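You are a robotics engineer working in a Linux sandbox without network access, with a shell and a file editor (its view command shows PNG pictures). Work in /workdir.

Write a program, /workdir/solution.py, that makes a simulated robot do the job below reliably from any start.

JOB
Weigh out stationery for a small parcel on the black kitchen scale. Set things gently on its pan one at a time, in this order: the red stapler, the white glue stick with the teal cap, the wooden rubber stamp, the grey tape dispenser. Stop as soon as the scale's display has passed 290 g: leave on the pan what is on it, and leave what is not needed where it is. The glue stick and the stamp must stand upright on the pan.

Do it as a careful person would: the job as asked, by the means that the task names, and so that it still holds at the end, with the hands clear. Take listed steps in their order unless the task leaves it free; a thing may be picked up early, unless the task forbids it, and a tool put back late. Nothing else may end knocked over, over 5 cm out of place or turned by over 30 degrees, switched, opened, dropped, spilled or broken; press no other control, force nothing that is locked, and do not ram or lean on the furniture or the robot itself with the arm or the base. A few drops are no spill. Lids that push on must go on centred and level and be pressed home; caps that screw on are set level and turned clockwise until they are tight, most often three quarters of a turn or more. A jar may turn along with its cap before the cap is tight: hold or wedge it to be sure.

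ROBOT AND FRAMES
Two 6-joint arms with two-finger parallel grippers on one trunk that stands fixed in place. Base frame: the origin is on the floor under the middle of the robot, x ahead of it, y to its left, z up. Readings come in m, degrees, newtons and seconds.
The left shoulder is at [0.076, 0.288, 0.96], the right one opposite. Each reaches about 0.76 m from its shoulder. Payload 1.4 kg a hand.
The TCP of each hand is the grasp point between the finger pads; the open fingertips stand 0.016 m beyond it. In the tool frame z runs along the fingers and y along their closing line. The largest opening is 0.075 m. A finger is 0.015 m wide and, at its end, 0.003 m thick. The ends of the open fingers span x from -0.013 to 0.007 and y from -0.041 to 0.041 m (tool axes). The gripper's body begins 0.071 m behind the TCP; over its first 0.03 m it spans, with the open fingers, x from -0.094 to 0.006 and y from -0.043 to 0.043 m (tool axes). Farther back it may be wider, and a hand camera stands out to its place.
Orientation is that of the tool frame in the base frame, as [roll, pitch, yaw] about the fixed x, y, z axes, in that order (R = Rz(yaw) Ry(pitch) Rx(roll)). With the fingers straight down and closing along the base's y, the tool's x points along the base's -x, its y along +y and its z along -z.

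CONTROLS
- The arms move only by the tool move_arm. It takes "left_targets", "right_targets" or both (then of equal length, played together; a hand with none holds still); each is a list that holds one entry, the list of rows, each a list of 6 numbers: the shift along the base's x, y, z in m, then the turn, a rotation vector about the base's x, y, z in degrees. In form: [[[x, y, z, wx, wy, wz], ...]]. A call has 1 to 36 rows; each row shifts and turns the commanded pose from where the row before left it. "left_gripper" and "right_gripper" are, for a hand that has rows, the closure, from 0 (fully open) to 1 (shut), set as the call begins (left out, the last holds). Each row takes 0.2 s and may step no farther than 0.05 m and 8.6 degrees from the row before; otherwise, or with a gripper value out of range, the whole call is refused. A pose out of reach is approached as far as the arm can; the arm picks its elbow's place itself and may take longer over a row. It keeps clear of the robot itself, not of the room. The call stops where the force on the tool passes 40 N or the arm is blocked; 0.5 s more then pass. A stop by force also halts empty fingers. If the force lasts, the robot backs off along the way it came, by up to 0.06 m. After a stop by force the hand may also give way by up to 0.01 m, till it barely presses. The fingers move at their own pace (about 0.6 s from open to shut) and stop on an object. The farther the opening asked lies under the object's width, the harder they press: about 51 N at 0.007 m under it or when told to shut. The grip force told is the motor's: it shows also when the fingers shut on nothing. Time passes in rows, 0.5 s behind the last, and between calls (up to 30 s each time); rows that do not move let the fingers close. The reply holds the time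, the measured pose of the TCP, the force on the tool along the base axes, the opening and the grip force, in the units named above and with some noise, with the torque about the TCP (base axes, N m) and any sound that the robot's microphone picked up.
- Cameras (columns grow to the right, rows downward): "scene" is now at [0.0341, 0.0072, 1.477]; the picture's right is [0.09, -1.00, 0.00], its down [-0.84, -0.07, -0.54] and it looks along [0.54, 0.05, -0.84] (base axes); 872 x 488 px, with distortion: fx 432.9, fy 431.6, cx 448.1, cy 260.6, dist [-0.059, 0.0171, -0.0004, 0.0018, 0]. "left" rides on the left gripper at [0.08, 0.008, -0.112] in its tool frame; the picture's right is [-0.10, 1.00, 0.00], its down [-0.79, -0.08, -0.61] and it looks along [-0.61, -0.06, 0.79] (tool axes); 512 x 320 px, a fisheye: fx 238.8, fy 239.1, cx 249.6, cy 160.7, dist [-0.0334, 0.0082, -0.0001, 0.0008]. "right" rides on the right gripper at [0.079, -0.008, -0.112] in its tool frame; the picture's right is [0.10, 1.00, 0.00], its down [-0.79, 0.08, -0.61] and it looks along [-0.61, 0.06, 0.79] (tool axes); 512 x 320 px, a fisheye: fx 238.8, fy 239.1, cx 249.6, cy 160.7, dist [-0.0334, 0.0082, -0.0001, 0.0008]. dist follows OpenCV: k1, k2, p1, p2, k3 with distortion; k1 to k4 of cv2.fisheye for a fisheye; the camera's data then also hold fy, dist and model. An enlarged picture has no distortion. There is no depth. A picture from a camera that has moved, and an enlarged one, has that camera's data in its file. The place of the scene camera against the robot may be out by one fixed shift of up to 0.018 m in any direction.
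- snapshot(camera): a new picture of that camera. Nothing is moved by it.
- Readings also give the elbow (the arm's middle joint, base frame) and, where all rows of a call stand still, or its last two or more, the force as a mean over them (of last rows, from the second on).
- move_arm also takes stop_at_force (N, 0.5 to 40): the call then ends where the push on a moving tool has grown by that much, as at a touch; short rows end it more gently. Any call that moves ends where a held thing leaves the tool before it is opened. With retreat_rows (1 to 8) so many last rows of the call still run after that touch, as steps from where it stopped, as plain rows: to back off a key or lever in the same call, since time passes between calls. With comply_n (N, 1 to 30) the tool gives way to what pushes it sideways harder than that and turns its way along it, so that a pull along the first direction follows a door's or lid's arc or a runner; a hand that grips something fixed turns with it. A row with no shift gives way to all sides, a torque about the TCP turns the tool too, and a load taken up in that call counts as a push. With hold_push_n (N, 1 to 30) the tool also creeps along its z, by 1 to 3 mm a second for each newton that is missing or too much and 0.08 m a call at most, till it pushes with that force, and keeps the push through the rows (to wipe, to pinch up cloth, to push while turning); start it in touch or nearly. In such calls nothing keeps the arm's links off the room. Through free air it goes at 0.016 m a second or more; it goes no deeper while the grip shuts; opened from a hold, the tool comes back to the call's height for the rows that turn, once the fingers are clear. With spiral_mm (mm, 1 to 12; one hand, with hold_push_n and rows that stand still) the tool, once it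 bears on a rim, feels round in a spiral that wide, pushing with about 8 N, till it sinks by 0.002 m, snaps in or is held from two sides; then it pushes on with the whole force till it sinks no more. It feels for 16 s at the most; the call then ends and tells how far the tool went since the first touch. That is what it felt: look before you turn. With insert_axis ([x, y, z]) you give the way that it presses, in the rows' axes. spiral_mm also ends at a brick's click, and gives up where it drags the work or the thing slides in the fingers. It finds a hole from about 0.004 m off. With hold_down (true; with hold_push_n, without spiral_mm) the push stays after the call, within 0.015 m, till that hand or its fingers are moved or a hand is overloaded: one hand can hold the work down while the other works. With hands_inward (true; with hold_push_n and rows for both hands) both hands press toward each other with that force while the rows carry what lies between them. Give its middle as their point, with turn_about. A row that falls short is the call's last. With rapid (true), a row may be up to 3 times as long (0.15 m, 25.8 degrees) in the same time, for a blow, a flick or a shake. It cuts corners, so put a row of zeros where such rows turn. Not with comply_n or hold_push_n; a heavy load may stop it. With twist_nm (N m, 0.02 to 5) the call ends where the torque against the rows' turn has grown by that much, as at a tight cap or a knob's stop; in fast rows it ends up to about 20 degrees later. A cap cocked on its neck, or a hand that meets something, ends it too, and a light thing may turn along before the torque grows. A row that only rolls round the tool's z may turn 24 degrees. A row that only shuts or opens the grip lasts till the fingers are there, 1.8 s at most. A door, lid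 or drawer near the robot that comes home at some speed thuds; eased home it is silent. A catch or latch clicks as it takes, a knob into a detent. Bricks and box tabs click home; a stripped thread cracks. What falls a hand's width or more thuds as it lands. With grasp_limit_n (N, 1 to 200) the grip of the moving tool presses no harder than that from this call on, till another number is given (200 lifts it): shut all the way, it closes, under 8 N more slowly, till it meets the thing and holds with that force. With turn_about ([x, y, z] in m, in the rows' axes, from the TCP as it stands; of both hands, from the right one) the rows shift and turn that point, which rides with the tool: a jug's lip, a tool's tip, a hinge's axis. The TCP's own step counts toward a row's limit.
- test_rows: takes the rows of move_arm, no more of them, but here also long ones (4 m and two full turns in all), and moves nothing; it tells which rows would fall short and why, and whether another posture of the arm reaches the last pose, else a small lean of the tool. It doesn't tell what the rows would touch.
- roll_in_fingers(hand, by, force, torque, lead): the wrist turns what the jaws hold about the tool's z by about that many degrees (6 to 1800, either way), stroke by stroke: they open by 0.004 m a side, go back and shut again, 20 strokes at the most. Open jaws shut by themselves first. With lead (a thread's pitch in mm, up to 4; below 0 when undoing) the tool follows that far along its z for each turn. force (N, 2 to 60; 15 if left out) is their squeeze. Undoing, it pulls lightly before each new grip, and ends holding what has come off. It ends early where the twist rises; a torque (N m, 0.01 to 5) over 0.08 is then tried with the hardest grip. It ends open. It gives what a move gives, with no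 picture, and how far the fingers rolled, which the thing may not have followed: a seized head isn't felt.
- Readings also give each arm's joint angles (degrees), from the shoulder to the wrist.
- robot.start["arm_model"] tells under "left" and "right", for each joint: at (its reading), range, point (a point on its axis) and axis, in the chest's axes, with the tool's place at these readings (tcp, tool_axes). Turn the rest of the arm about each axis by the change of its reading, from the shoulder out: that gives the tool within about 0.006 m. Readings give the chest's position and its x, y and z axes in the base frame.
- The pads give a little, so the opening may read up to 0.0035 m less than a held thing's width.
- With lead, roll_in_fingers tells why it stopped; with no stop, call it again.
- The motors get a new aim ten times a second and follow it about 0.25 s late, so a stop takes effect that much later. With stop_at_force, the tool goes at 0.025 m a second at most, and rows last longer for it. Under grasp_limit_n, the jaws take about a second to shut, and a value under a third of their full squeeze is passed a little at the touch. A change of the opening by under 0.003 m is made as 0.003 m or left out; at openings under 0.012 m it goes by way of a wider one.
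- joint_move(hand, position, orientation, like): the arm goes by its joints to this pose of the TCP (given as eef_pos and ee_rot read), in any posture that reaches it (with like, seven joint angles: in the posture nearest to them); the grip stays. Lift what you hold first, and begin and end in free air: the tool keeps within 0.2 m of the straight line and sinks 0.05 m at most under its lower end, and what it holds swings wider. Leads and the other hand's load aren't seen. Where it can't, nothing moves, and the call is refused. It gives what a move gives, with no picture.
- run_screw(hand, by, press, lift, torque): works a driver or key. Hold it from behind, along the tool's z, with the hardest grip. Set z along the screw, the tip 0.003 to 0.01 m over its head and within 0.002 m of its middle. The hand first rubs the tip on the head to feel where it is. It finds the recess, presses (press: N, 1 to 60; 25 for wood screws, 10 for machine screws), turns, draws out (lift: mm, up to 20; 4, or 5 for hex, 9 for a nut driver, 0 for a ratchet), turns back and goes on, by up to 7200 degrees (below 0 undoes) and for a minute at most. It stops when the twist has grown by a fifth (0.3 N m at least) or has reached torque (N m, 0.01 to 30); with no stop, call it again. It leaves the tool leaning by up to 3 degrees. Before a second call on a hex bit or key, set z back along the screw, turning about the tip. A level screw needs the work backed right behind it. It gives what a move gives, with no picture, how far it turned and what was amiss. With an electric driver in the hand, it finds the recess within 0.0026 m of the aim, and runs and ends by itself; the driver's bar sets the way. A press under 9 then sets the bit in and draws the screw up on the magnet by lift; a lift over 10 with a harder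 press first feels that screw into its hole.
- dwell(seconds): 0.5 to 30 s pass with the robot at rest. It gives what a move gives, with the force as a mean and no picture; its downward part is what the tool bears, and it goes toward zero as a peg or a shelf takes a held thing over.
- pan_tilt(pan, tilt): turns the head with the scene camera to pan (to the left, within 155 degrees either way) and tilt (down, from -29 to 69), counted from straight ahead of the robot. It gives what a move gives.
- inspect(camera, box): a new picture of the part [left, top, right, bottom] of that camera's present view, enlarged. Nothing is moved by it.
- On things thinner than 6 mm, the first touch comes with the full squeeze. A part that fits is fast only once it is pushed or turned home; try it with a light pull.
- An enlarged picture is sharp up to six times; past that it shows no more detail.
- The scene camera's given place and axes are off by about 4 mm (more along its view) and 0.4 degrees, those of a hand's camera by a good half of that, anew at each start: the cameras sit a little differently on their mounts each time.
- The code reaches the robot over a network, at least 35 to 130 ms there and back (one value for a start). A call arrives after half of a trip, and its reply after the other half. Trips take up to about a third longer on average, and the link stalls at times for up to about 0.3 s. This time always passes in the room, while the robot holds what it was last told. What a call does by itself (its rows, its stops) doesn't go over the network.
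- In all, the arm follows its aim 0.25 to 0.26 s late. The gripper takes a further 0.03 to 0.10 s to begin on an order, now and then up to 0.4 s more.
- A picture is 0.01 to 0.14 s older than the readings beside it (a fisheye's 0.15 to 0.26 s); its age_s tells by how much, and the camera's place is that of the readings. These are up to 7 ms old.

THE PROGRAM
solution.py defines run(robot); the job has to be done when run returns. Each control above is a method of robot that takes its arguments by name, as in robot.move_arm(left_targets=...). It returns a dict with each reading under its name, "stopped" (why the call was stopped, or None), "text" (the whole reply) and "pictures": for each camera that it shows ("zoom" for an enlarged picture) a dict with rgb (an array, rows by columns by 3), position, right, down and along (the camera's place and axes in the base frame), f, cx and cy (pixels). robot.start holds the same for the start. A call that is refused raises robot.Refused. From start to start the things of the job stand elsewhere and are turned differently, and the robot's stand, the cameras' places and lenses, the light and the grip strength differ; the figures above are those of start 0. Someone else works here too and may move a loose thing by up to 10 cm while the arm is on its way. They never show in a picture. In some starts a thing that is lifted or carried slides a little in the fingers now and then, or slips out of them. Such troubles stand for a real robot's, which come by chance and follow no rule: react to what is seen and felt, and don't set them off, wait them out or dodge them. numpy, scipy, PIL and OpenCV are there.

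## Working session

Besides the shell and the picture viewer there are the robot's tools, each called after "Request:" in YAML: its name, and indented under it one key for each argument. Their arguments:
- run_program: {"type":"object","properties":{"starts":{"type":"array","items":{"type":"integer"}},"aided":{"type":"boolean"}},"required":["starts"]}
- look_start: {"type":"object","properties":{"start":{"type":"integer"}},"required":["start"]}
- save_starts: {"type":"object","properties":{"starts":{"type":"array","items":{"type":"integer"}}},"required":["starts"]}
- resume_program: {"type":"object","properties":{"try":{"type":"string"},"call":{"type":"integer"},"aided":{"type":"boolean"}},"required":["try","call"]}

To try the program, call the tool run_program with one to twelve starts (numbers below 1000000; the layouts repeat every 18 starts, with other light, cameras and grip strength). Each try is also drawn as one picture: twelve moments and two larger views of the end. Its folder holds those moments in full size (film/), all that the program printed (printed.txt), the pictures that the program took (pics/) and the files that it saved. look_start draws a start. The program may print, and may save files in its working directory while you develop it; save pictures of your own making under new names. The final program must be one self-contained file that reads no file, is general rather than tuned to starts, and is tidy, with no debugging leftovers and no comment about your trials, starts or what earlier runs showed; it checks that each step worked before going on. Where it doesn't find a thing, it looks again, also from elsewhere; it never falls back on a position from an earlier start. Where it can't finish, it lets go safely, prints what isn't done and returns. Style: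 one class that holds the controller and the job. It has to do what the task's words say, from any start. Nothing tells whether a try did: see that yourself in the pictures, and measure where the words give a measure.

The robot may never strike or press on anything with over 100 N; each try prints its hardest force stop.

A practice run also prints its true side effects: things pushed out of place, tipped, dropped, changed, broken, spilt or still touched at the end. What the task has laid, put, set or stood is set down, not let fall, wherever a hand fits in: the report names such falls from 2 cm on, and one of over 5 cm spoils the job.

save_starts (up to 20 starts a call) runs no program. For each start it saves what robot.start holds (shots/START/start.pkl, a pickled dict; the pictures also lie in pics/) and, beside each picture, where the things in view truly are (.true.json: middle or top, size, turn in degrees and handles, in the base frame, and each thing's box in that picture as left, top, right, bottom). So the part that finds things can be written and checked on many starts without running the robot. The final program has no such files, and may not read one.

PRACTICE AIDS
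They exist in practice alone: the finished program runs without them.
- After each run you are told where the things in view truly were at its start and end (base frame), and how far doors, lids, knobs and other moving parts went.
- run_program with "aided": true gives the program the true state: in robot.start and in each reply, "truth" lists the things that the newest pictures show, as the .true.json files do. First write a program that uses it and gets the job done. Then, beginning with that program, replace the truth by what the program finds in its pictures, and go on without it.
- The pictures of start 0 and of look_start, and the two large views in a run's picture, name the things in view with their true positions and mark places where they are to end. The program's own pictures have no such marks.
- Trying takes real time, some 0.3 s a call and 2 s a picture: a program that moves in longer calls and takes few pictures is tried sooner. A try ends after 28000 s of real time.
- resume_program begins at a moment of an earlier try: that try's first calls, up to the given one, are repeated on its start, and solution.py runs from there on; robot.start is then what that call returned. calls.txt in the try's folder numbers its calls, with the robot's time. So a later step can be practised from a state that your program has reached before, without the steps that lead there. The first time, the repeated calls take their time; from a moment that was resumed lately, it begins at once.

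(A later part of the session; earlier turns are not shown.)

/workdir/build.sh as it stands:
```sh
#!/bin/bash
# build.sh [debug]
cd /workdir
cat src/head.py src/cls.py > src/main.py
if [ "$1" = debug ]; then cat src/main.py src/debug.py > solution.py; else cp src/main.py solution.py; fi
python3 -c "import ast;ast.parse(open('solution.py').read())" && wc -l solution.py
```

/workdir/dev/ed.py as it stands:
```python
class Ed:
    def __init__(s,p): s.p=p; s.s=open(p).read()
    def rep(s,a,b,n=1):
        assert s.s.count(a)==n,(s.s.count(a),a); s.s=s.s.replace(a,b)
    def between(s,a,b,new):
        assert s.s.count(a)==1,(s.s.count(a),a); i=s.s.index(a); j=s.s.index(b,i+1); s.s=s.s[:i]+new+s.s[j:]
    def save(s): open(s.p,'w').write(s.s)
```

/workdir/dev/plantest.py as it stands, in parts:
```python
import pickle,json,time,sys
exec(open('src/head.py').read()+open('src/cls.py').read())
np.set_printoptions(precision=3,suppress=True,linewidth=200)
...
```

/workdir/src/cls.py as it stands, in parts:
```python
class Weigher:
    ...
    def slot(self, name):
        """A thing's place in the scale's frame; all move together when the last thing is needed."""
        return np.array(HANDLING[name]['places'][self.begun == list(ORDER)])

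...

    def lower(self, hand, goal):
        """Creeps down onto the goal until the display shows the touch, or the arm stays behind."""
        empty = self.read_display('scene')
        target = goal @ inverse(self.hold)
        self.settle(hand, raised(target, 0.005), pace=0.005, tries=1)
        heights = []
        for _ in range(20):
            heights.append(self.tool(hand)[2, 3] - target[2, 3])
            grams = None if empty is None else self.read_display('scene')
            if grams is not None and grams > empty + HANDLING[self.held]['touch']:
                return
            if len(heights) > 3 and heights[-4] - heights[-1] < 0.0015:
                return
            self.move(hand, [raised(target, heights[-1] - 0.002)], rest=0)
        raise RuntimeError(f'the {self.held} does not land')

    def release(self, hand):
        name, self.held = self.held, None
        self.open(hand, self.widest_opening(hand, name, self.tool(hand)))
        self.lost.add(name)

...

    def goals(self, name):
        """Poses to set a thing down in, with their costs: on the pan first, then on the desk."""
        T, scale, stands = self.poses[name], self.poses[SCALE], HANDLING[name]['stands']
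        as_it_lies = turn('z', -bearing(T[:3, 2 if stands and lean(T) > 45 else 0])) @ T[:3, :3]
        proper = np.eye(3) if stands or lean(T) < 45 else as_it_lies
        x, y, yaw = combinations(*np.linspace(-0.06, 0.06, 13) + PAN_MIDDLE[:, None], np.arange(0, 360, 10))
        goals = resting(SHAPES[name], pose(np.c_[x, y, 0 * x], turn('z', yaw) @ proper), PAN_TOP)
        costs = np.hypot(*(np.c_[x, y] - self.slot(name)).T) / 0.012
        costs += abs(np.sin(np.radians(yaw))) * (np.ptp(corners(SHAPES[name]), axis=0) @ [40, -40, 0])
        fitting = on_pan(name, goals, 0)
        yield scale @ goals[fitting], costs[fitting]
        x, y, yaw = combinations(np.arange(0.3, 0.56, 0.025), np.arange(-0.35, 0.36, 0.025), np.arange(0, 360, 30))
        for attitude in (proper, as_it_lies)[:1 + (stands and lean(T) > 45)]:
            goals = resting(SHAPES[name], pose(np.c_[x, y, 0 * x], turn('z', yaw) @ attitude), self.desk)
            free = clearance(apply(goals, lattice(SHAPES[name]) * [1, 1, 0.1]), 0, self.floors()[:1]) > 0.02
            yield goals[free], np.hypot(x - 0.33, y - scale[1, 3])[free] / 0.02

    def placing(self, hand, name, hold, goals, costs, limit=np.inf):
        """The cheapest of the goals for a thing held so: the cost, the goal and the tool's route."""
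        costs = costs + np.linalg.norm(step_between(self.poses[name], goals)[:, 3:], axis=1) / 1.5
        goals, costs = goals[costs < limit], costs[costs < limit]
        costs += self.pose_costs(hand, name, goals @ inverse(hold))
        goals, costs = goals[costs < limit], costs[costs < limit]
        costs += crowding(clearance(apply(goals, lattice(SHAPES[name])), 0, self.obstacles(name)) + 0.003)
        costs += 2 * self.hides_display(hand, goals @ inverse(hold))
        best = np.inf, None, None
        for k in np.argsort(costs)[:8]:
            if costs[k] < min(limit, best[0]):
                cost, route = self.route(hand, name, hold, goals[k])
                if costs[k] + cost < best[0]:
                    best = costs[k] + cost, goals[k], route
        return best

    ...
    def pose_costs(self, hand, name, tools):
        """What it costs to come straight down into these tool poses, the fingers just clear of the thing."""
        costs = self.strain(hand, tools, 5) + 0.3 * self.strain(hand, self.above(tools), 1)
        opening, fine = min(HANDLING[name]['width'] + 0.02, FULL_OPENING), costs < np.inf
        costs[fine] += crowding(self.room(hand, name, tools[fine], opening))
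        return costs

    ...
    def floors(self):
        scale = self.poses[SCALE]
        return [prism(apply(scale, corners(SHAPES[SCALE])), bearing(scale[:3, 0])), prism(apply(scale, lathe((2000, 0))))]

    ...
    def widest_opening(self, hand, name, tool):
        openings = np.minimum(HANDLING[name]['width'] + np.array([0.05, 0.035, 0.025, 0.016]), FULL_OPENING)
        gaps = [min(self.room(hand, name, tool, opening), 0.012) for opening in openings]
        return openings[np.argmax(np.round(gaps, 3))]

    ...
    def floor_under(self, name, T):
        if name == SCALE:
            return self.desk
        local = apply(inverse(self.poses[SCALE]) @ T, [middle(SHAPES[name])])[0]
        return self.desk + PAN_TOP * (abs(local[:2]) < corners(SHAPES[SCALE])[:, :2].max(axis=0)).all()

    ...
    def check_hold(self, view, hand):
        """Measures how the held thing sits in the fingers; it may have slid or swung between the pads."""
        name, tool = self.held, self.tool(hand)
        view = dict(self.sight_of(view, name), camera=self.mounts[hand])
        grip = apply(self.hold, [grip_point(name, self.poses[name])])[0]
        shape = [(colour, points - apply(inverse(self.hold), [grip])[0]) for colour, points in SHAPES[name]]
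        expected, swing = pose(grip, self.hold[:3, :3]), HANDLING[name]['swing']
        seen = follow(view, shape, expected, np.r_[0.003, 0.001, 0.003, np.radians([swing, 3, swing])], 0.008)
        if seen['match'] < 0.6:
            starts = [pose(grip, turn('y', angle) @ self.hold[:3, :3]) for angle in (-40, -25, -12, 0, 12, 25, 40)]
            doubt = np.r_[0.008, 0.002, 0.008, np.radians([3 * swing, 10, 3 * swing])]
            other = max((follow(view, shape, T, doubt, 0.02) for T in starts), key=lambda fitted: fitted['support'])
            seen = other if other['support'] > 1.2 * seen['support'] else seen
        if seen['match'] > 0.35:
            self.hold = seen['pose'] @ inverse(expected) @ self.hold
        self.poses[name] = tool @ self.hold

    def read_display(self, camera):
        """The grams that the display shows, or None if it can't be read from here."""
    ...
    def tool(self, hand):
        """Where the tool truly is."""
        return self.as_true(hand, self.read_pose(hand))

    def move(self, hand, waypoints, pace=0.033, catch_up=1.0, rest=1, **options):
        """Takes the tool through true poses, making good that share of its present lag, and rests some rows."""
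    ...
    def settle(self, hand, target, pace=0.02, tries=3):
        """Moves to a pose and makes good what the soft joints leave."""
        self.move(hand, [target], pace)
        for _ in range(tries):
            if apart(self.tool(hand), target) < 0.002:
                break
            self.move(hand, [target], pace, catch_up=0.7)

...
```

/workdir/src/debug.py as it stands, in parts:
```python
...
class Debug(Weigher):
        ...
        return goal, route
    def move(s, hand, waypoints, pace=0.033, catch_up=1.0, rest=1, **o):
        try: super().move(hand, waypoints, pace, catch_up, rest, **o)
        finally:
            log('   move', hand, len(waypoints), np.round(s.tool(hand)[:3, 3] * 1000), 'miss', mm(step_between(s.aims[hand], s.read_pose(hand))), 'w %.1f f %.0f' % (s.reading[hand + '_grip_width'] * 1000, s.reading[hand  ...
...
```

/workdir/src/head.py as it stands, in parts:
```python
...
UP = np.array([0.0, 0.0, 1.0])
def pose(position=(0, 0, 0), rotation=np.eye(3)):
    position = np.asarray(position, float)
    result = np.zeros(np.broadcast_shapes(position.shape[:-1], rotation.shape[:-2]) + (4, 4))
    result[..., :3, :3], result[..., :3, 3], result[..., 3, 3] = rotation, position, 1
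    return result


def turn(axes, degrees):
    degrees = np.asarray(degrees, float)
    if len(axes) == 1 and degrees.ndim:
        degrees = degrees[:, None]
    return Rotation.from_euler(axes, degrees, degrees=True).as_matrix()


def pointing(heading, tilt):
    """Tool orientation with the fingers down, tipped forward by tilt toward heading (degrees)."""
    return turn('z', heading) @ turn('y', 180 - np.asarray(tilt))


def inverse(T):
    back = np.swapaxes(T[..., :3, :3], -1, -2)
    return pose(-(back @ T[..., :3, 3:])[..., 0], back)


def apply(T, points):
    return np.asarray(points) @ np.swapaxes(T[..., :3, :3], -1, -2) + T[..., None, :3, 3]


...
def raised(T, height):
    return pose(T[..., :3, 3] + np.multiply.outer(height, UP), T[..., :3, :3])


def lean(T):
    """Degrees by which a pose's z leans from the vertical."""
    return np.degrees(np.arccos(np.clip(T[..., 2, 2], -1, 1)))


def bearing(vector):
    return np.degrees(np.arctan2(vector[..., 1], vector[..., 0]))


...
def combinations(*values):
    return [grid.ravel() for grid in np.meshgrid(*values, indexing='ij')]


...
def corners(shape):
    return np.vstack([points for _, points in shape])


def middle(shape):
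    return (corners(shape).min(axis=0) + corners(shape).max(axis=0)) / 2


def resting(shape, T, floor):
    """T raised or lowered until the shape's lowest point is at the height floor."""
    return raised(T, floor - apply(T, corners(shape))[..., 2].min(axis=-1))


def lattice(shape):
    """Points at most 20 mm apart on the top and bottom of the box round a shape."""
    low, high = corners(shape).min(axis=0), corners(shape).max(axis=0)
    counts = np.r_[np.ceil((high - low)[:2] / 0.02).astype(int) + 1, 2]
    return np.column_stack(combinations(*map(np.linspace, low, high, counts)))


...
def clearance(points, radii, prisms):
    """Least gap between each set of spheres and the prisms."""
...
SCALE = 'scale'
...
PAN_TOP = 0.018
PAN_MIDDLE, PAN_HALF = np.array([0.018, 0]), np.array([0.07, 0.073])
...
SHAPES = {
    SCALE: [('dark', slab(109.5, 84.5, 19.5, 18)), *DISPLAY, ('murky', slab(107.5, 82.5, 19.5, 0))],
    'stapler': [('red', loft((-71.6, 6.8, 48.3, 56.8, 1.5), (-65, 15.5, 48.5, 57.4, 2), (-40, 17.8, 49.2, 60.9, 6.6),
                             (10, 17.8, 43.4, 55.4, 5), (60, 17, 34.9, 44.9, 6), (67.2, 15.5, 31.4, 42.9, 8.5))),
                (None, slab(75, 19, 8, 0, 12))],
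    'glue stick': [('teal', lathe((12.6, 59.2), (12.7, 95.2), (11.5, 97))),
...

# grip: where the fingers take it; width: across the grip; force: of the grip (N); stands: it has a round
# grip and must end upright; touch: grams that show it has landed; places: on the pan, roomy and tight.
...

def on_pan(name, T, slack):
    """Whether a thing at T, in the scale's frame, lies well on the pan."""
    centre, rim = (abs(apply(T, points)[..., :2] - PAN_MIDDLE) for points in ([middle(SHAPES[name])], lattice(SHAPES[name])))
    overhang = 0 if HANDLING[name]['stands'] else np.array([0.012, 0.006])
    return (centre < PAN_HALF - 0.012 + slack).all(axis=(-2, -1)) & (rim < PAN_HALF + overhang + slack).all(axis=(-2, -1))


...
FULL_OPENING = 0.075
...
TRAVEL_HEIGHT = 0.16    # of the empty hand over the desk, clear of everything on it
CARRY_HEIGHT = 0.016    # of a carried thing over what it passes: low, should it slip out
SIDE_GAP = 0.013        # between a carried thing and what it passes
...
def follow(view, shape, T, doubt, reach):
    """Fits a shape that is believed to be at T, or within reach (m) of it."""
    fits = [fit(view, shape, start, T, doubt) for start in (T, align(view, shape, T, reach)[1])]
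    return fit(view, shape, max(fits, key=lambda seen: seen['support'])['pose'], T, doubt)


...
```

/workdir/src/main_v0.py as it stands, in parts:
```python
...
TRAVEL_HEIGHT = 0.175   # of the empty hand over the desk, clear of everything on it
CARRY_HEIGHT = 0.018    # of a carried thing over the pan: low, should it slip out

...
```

```bash
cd /workdir && cat > /tmp/e1.py <<'EOF'
import sys; sys.path.insert(0,'dev')
from ed import Ed
e=Ed('src/head.py')
e.between("# grip: where the fingers take it;","def on_pan(",'''# grip: where the fingers take it, and leeway: how far below that if it lies; width: across the grip;
# force: of the grip (N); stands: it has a round grip and must end upright; swing: degrees by which it
# may turn against the pads; touch: grams that show it has landed; places: on the pan, roomy and tight.
HANDLING = {
    'stapler': dict(grip=(0, 0, 0.042), leeway=0, width=0.036, force=60, stands=False, swing=0.7, touch=100,
                    places=((0.02, -0.04), (0.018, -0.058))),
    'glue stick': dict(grip=(0, 0, 0.072), leeway=0.05, width=0.025, force=35, stands=True, swing=0.7, touch=15,
                       places=((0.055, 0.03), (0.066, 0.058))),
    'rubber stamp': dict(grip=(0, 0, 0.061), leeway=0, width=0.032, force=35, stands=True, swing=3, touch=15,
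                         places=((-0.005, 0.036), (-0.012, 0.058))),
    'tape dispenser': dict(grip=(0, 0, 0.024), leeway=0, width=0.058, force=60, stands=False, swing=0.7, touch=250,
                           places=((0.018, 0.002), (0.018, 0.002))),
}


def grip_point(name, T):
    """Where to take a thing that lies as T says, in its own frame."""
    return np.array(HANDLING[name]['grip'] if HANDLING[name]['stands'] or lean(T) < 45 else middle(SHAPES[name]))


def grasps_of(name, T):
    """Tool poses that take a thing with a level closing line, and how awkward each is."""
    stands = HANDLING[name]['stands']
    if stands and lean(T) < 30:
        headings, leeways = np.arange(-180, 180, 15), 0
    else:
        headings = bearing(T[:3, 2 if stands else 0]) + np.array([0, 180])
        leeways = np.unique(np.linspace(0, HANDLING[name]['leeway'], 3))
    heading, tilt, short, leeway = combinations(headings, np.arange(-60, 61, 5), (0, 0.005, 0.009), leeways)
    rotations = pointing(heading, tilt)
    grips = apply(T, grip_point(name, T) - np.outer(leeway, UP))
    grasps = pose(grips - short[:, None] * rotations[..., 2], rotations)
    return grasps, ((tilt - 22) / 20) ** 2 + short / 0.003 + leeway / 0.025


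''')
e.rep("CARRY_HEIGHT = 0.016 ","CARRY_HEIGHT = 0.018 ")
e.save()
e=Ed('src/cls.py')
e.between("    def lower(self","    def release(",'''    def lower(self, hand, goal):
        """Creeps down until the display shows the touch; without its help, until just past the goal."""
        empty = self.read_display('scene') if self.floor_under(self.held, goal) > self.desk else None
        target = goal @ inverse(self.hold)
        self.settle(hand, raised(target, 0.005), pace=0.005, tries=1)
        for _ in range(12):
            height = self.tool(hand)[2, 3] - target[2, 3]
            grams = None if empty is None else self.read_display('scene')
            if height < -0.001 if grams is None else grams > empty + HANDLING[self.held]['touch']:
                return
            if height < -0.012 or self.reading[f'{hand}_force'][2] > 12:
                return
            self.move(hand, [raised(target, height - 0.002)], rest=0)

''')
e.between("    def goals(self","    def placing(",'''    def goals(self, name):
        """Poses to set a thing down in, with their costs: on the pan, or else on the desk, to take it anew."""
        T, scale, shape, stands = self.poses[name], self.poses[SCALE], SHAPES[name], HANDLING[name]['stands']
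        as_it_lies = turn('z', -bearing(T[:3, 2 if stands and lean(T) > 45 else 0])) @ T[:3, :3]
        proper = np.eye(3) if stands or lean(T) < 45 else as_it_lies
        length = np.ptp(corners(shape), axis=0) @ [1, -1, 0]
        x, y, yaw = combinations(*np.linspace(-0.06, 0.06, 13) + PAN_MIDDLE[:, None], np.arange(0, 360, 10))
        goals = resting(shape, pose(np.c_[x, y, 0 * x], turn('z', yaw) @ proper), PAN_TOP)
        costs = np.hypot(*(np.c_[x, y] - self.slot(name)).T) / 0.012 + 40 * length * abs(np.sin(np.radians(yaw)))
        fitting = on_pan(name, goals, 0)
        yield scale @ goals[fitting], costs[fitting]
        x, y, yaw = combinations(np.arange(0.3, 0.56, 0.025), np.arange(-0.35, 0.36, 0.025), np.arange(0, 360, 30))
        attitudes = [(proper, 40 * length * abs(np.sin(np.radians(yaw))))]
        if stands and lean(T) > 45:     # it is easiest to stand up with its top slanting toward the robot
            attitudes.append((as_it_lies, 8 * abs(np.cos(np.radians(yaw)) + 0.5)))
        for attitude, costs in attitudes:
            goals = resting(shape, pose(np.c_[x, y, 0 * x], turn('z', yaw) @ attitude), self.desk)
            free = clearance(apply(goals, lattice(shape) * [1, 1, 0.1]), 0, self.floors()[:1]) > 0.03
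            yield goals[free], (costs + np.hypot(x - 0.42, y - scale[1, 3]) / 0.03)[free]

''')
e.rep("min(HANDLING[name]['width'] + 0.02, FULL_OPENING)","HANDLING[name]['width'] + 0.013")
e.rep("np.array([0.05, 0.035, 0.025, 0.016])","np.array([0.05, 0.035, 0.024, 0.018, 0.013])")
e.between("        grip = apply(self.hold, [grip_point","        if seen['match'] > 0.35:",'''        shape = [(colour, points - inverse(self.hold)[:3, 3]) for colour, points in SHAPES[name]]
        expected, swing = pose(rotation=self.hold[:3, :3]), HANDLING[name]['swing']
        seen = follow(view, shape, expected, np.r_[0.003, 0.001, 0.003, np.radians([swing, 3, swing])], 0.008)
        if seen['match'] < 0.6:
            starts = pose(rotation=turn('y', [-40, -25, -12, 0, 12, 25, 40])) @ expected
            doubt = np.r_[0.008, 0.002, 0.008, np.radians([3 * swing, 10, 3 * swing])]
            other = max((follow(view, shape, T, doubt, 0.02) for T in starts), key=lambda fitted: fitted['support'])
            seen = other if other['support'] > 1.2 * seen['support'] else seen
''')
e.save()
EOF
python3 /tmp/e1.py && (python3 dev/plantest2.py glue 72 2>&1 | cut -c1-260 | tail -30 & python3 dev/plantest.py 2>&1 | cut -c1-260; wait)
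```

```text
 0 r h -47 t 40 s0.0>h   0 t 40 s0.0 ( 18,-50, 180) z37 0.1s | l h -90 t 55 s0.0>h -31 t 55 s0.0 ( 48, 30, -80) z37 0.6s | l h -75 t 40 s0.0>h -28 t 40 s0.0 (-12, 40, 180) z37 0.2s [6, 6]
 1 r h -24 t 30 s0.0>h   0 t 30 s0.0 ( 18,-40, 180) z37 0.0s | r h -15 t 40 s0.0>h  -6 t 40 s0.0 ( 58, 30, 110) z37 0.2s | r h   0 t 30 s0.0>h -19 t 30 s0.0 (-12, 40,-160) z37 0.3s [6, 6]
 2 r h  84 t 20 s0.0>h  -0 t 20 s0.0 ( 18,-40, 180) z37 0.0s | l h -90 t 40 s0.0>h -41 t 40 s0.0 ( 58, 30,-110) z37 0.3s | l h -75 t 35 s0.0>h -71 t 35 s0.0 (-12, 40,  30) z37 0.3s [6, 6]
 3 r h  44 t 25 s0.0>h  -0 t 25 s0.0 ( 18,-40, 180) z37 0.0s | l h -30 t 40 s0.0>h -33 t 40 s0.0 ( 58, 30, 110) z37 0.2s | l h -60 t 30 s0.0>h -33 t 30 s0.0 ( -2, 40, -90) z38 0.2s [6, 6]
 4 r h -20 t 20 s0.0>h   0 t 20 s0.0 ( 18,-40, 180) z37 0.0s | r h  15 t 25 s0.0>h  16 t 25 s0.0 ( 58, 30,-120) z38 0.2s | r h  15 t 20 s0.0>h -27 t 20 s0.0 (-12, 40,   0) z37 0.3s [6, 6]
 5 r h  70 t 35 s0.0>h  10 t 35 s0.0 ( 18,-40,-170) z37 0.1s | l h -30 t 50 s0.0>h -29 t 50 s0.0 ( 48, 40,   0) z37 0.5s | l h -75 t 40 s0.0>h -32 t 40 s0.0 (-12, 40, -90) z38 0.3s [6, 6]
 6 r h  82 t 30 s0.0>h  10 t 30 s0.0 ( 18,-40,  10) z37 0.1s | l h   0 t 45 s0.0>h -25 t 45 s0.0 ( 48, 40, 110) z38 0.3s | l h -75 t 40 s0.0>h -59 t 40 s0.0 (-12, 50,   0) z37 0.2s [6, 6]
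 7 r h   0 t 20 s0.0>h   0 t 20 s0.0 ( 18,-40,   0) z37 0.0s | r h  30 t 20 s0.0>h  31 t 20 s0.0 ( 58, 30,-160) z37 0.2s | l h -90 t 35 s0.0>h -32 t 35 s0.0 (-12, 40, 170) z37 0.2s [6, 6]
 8 r h -24 t 20 s0.0>h   0 t 20 s0.0 ( 18,-40,   0) z37 0.0s | l h-105 t 30 s0.0>h -87 t 30 s0.0 ( 58, 30,  90) z37 0.2s | l h -75 t 30 s0.0>h -68 t 30 s0.0 (-12, 40,   0) z37 0.2s [6, 6]
 9 r h -48 t 20 s0.0>h  -0 t 20 s0.0 ( 18,-40, 180) z37 0.0s | r h  90 t 25 s0.0>h  82 t 25 s0.0 ( 58, 30,  70) z37 0.2s | l h-105 t 40 s0.0>h -72 t 40 s0.0 (-12, 40,   0) z38 0.3s [6, 6]
10 r h  82 t 20 s0.0>h   0 t 20 s0.0 ( 18,-40,   0) z37 0.0s | l h-105 t 40 s0.0>h -49 t 40 s0.0 ( 58, 30, 180) z37 0.3s | l h -90 t 25 s0.0>h -22 t 25 s0.0 (-12, 40, 140) z37 0.2s [6, 6]
11 r h  52 t 20 s0.0>h  -0 t 20 s0.0 ( 18,-40, 180) z37 0.0s | r h  30 t 35 s0.0>h  26 t 35 s0.0 ( 58, 30, 140) z37 0.3s | l h-105 t 30 s0.0>h -16 t 30 s0.0 (-12, 40, 180) z38 0.2s [6, 6]
12 r h -25 t 20 s0.0>h   0 t 20 s0.0 ( 18,-40, 180) z37 0.0s | l h -90 t 35 s0.0>h -73 t 35 s0.0 ( 58, 30,-170) z37 0.2s | l h -75 t 20 s0.0>h -32 t 20 s0.0 (-12, 40, 180) z37 0.2s [6, 6]
13 r h -12 t 25 s0.0>h  -0 t 25 s0.0 ( 18,-40,   0) z37 0.0s | l h -30 t 45 s0.0>h -32 t 45 s0.0 ( 58, 30,  70) z37 0.3s | l h -90 t 30 s0.0>h -38 t 30 s0.0 (-12, 40,   0) z37 0.2s [6, 6]
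14 r h  63 t 30 s0.0>h  10 t 30 s0.0 ( 18,-40,-170) z37 0.0s | l h -45 t 35 s0.0>h -51 t 35 s0.0 ( 48, 30,-150) z37 0.2s | l h -60 t 25 s0.0>h -29 t 25 s0.0 (-12, 40,-140) z37 0.2s [6, 6]
15 r h  70 t 20 s0.0>h  -0 t 20 s0.0 ( 18,-40, 180) z37 0.0s | l h -45 t 35 s0.0>h -41 t 35 s0.0 ( 58, 30,-140) z37 0.2s | l h -75 t 20 s0.0>h -31 t 20 s0.0 (-12, 40,   0) z37 0.2s [6, 6]
16 r h -11 t 45 s0.0>h  10 t 45 s0.0 ( 18,-40,-170) z37 0.1s | l h -30 t 60 s0.0>h -31 t 60 s0.0 ( 48, 40,  70) z37 0.5s | l h -60 t 45 s0.0>h -21 t 45 s0.0 (-12, 40,-140) z37 0.3s [6, 6]
17 r h -18 t 20 s0.0>h   0 t 20 s0.0 ( 18,-40,   0) z37 0.0s | r h  45 t 25 s0.0>h  41 t 25 s0.0 ( 58, 30,  90) z37 0.2s | l h-120 t 30 s0.0>h -17 t 30 s0.0 (-12, 40, 170) z37 0.2s [6, 6]
7 7 glue stick [ 0.331 -0.125] yaw -92 sc [ 0.46  -0.159] FAIL glue stick
30 12 glue stick [0.415 0.053] yaw -168 sc [ 0.446 -0.05 ] FAIL glue stick
32 14 glue stick [0.477 0.112] yaw -151 sc [0.513 0.   ] FAIL glue stick
35 17 glue stick [0.406 0.013] yaw -146 sc [ 0.469 -0.1  ] FAIL glue stick
55 1 glue stick [ 0.43  -0.131] yaw 65 sc [ 0.56  -0.142] FAIL glue stick
glue ok 0.9305555555555556 legs [ 0 45 20  2]
```

```bash
cd /workdir && ( (python3 dev/plantest2.py glue_pan 36; python3 dev/plantest2.py stamp_pan 36; python3 dev/plantest2.py stapler 18) 2>&1 | cut -c1-200 > /tmp/o1 & (python3 dev/plantest2.py stamp 54; python3 dev/plantest2.py scale 54) 2>&1 | cut -c1-260 > /tmp/o2; wait); cat /tmp/o1 /tmp/o2
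```

```text
0 0 glue stick [0.646 0.06 ] yaw -84 sc [ 0.597 -0.05 ] FAIL glue stick
5 5 glue stick [ 0.682 -0.007] yaw -160 sc [ 0.583 -0.05 ] FAIL glue stick
6 6 glue stick [ 0.61  -0.047] yaw 45 sc [ 0.566 -0.05 ] FAIL glue stick
8 8 glue stick [ 0.523 -0.023] yaw -166 sc [ 0.414 -0.05 ] FAIL glue stick
12 12 glue stick [ 0.47  -0.053] yaw 0 sc [ 0.446 -0.05 ] FAIL glue stick
13 13 glue stick [0.626 0.035] yaw -139 sc [ 0.53 -0.05] FAIL glue stick
18 0 glue stick [0.649 0.023] yaw -60 sc [ 0.597 -0.05 ] FAIL glue stick
22 4 glue stick [ 0.442 -0.231] yaw 42 sc [ 0.51  -0.187] FAIL glue stick
25 7 glue stick [ 0.365 -0.194] yaw 42 sc [ 0.46  -0.159] FAIL glue stick
28 10 glue stick [0.604 0.028] yaw -143 sc [ 0.501 -0.05 ] FAIL glue stick
glue_pan ok 0.7222222222222222 legs [ 0 12 14]
0 0 rubber stamp [0.651 0.018] yaw -67 sc [ 0.597 -0.05 ] FAIL rubber stamp
5 5 rubber stamp [ 0.543 -0.045] yaw 19 sc [ 0.583 -0.05 ] FAIL rubber stamp
14 14 rubber stamp [0.521 0.032] yaw 40 sc [0.513 0.   ] FAIL rubber stamp
18 0 rubber stamp [0.623 0.026] yaw -101 sc [ 0.597 -0.05 ] FAIL rubber stamp
19 1 rubber stamp [ 0.564 -0.106] yaw 22 sc [ 0.56  -0.142] FAIL rubber stamp
21 3 rubber stamp [ 0.463 -0.034] yaw -17 sc [ 0.51  -0.064] FAIL rubber stamp
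23 5 rubber stamp [ 0.5   -0.052] yaw 36 sc [ 0.583 -0.05 ] FAIL rubber stamp
24 6 rubber stamp [ 0.66  -0.008] yaw 177 sc [ 0.566 -0.05 ] FAIL rubber stamp
25 7 rubber stamp [ 0.394 -0.146] yaw 0 sc [ 0.46  -0.159] FAIL rubber stamp
27 9 rubber stamp [ 0.381 -0.183] yaw 23 sc [ 0.46  -0.177] FAIL rubber stamp
32 14 rubber stamp [0.625 0.052] yaw 157 sc [0.513 0.   ] FAIL rubber stamp
34 16 rubber stamp [0.619 0.016] yaw -136 sc [ 0.617 -0.05 ] FAIL rubber stamp
35 17 rubber stamp [ 0.572 -0.032] yaw -158 sc [ 0.469 -0.1  ] FAIL rubber stamp
stamp_pan ok 0.6388888888888888 legs [ 0 14  8  1]
0 0 stapler [ 0.601 -0.298] yaw 97 sc [ 0.597 -0.05 ] FAIL stapler
stapler ok 0.9444444444444444 legs [ 0 17]
stamp ok 1.0 legs [ 0 26 26  2]
23 5 [0.643 0.002] r h  70 t 15 s0.0>h  -0 t 15 s0.0 (-218, 27, 166) z18 0.2s | r h  -0 t 15 s0.0>h  -0 t 15 s0.0 (-218, 27, 166) z18 0.2s | r h  -0 t 15 s0.0>h  -0 t 15 s0.0 (-218, 27, 166) z18 0.2s | r h  -0 t 15 s0.0>h  -0 t 15 s0.0 (-218, 27, 166) z18 0.2s
34 16 [ 0.709 -0.048] r h -11 t 35 s0.0>h   0 t 35 s0.0 (-308,-33,-170) z18 0.2s | r h  -0 t 35 s0.0>h  -0 t 35 s0.0 (-308,-33,-170) z18 0.2s | r h  -0 t 35 s0.0>h  -0 t 35 s0.0 (-308,-33,-170) z18 0.2s | r h  -0 t 35 s0.0>h  -0 t 35 s0.0 (-308,-33,-170) z18 0
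scale ok 0.9629629629629629 legs [ 0 49  3]
```

```bash
cd /workdir && sed -i 's/def move(s, hand, waypoints, pace=0.033, catch_up=1.0, rest=1, \*\*o):/def move(s, hand, waypoints, pace=0.033, catch_up=1.0, rest=1, **o):/' src/debug.py && ./build.sh debug && python3 -c "
for i in (1001,1002,1003,1004,1005,1006,1007,1008,1009,1010,1011,1012): print(i%18,end=' ')"; df -h /workdir | tail -1
```

```text
1332 solution.py
11 12 13 14 15 16 17 0 1 2 3 4 /dev/vda        252G  4.5G   77G   6% /
```

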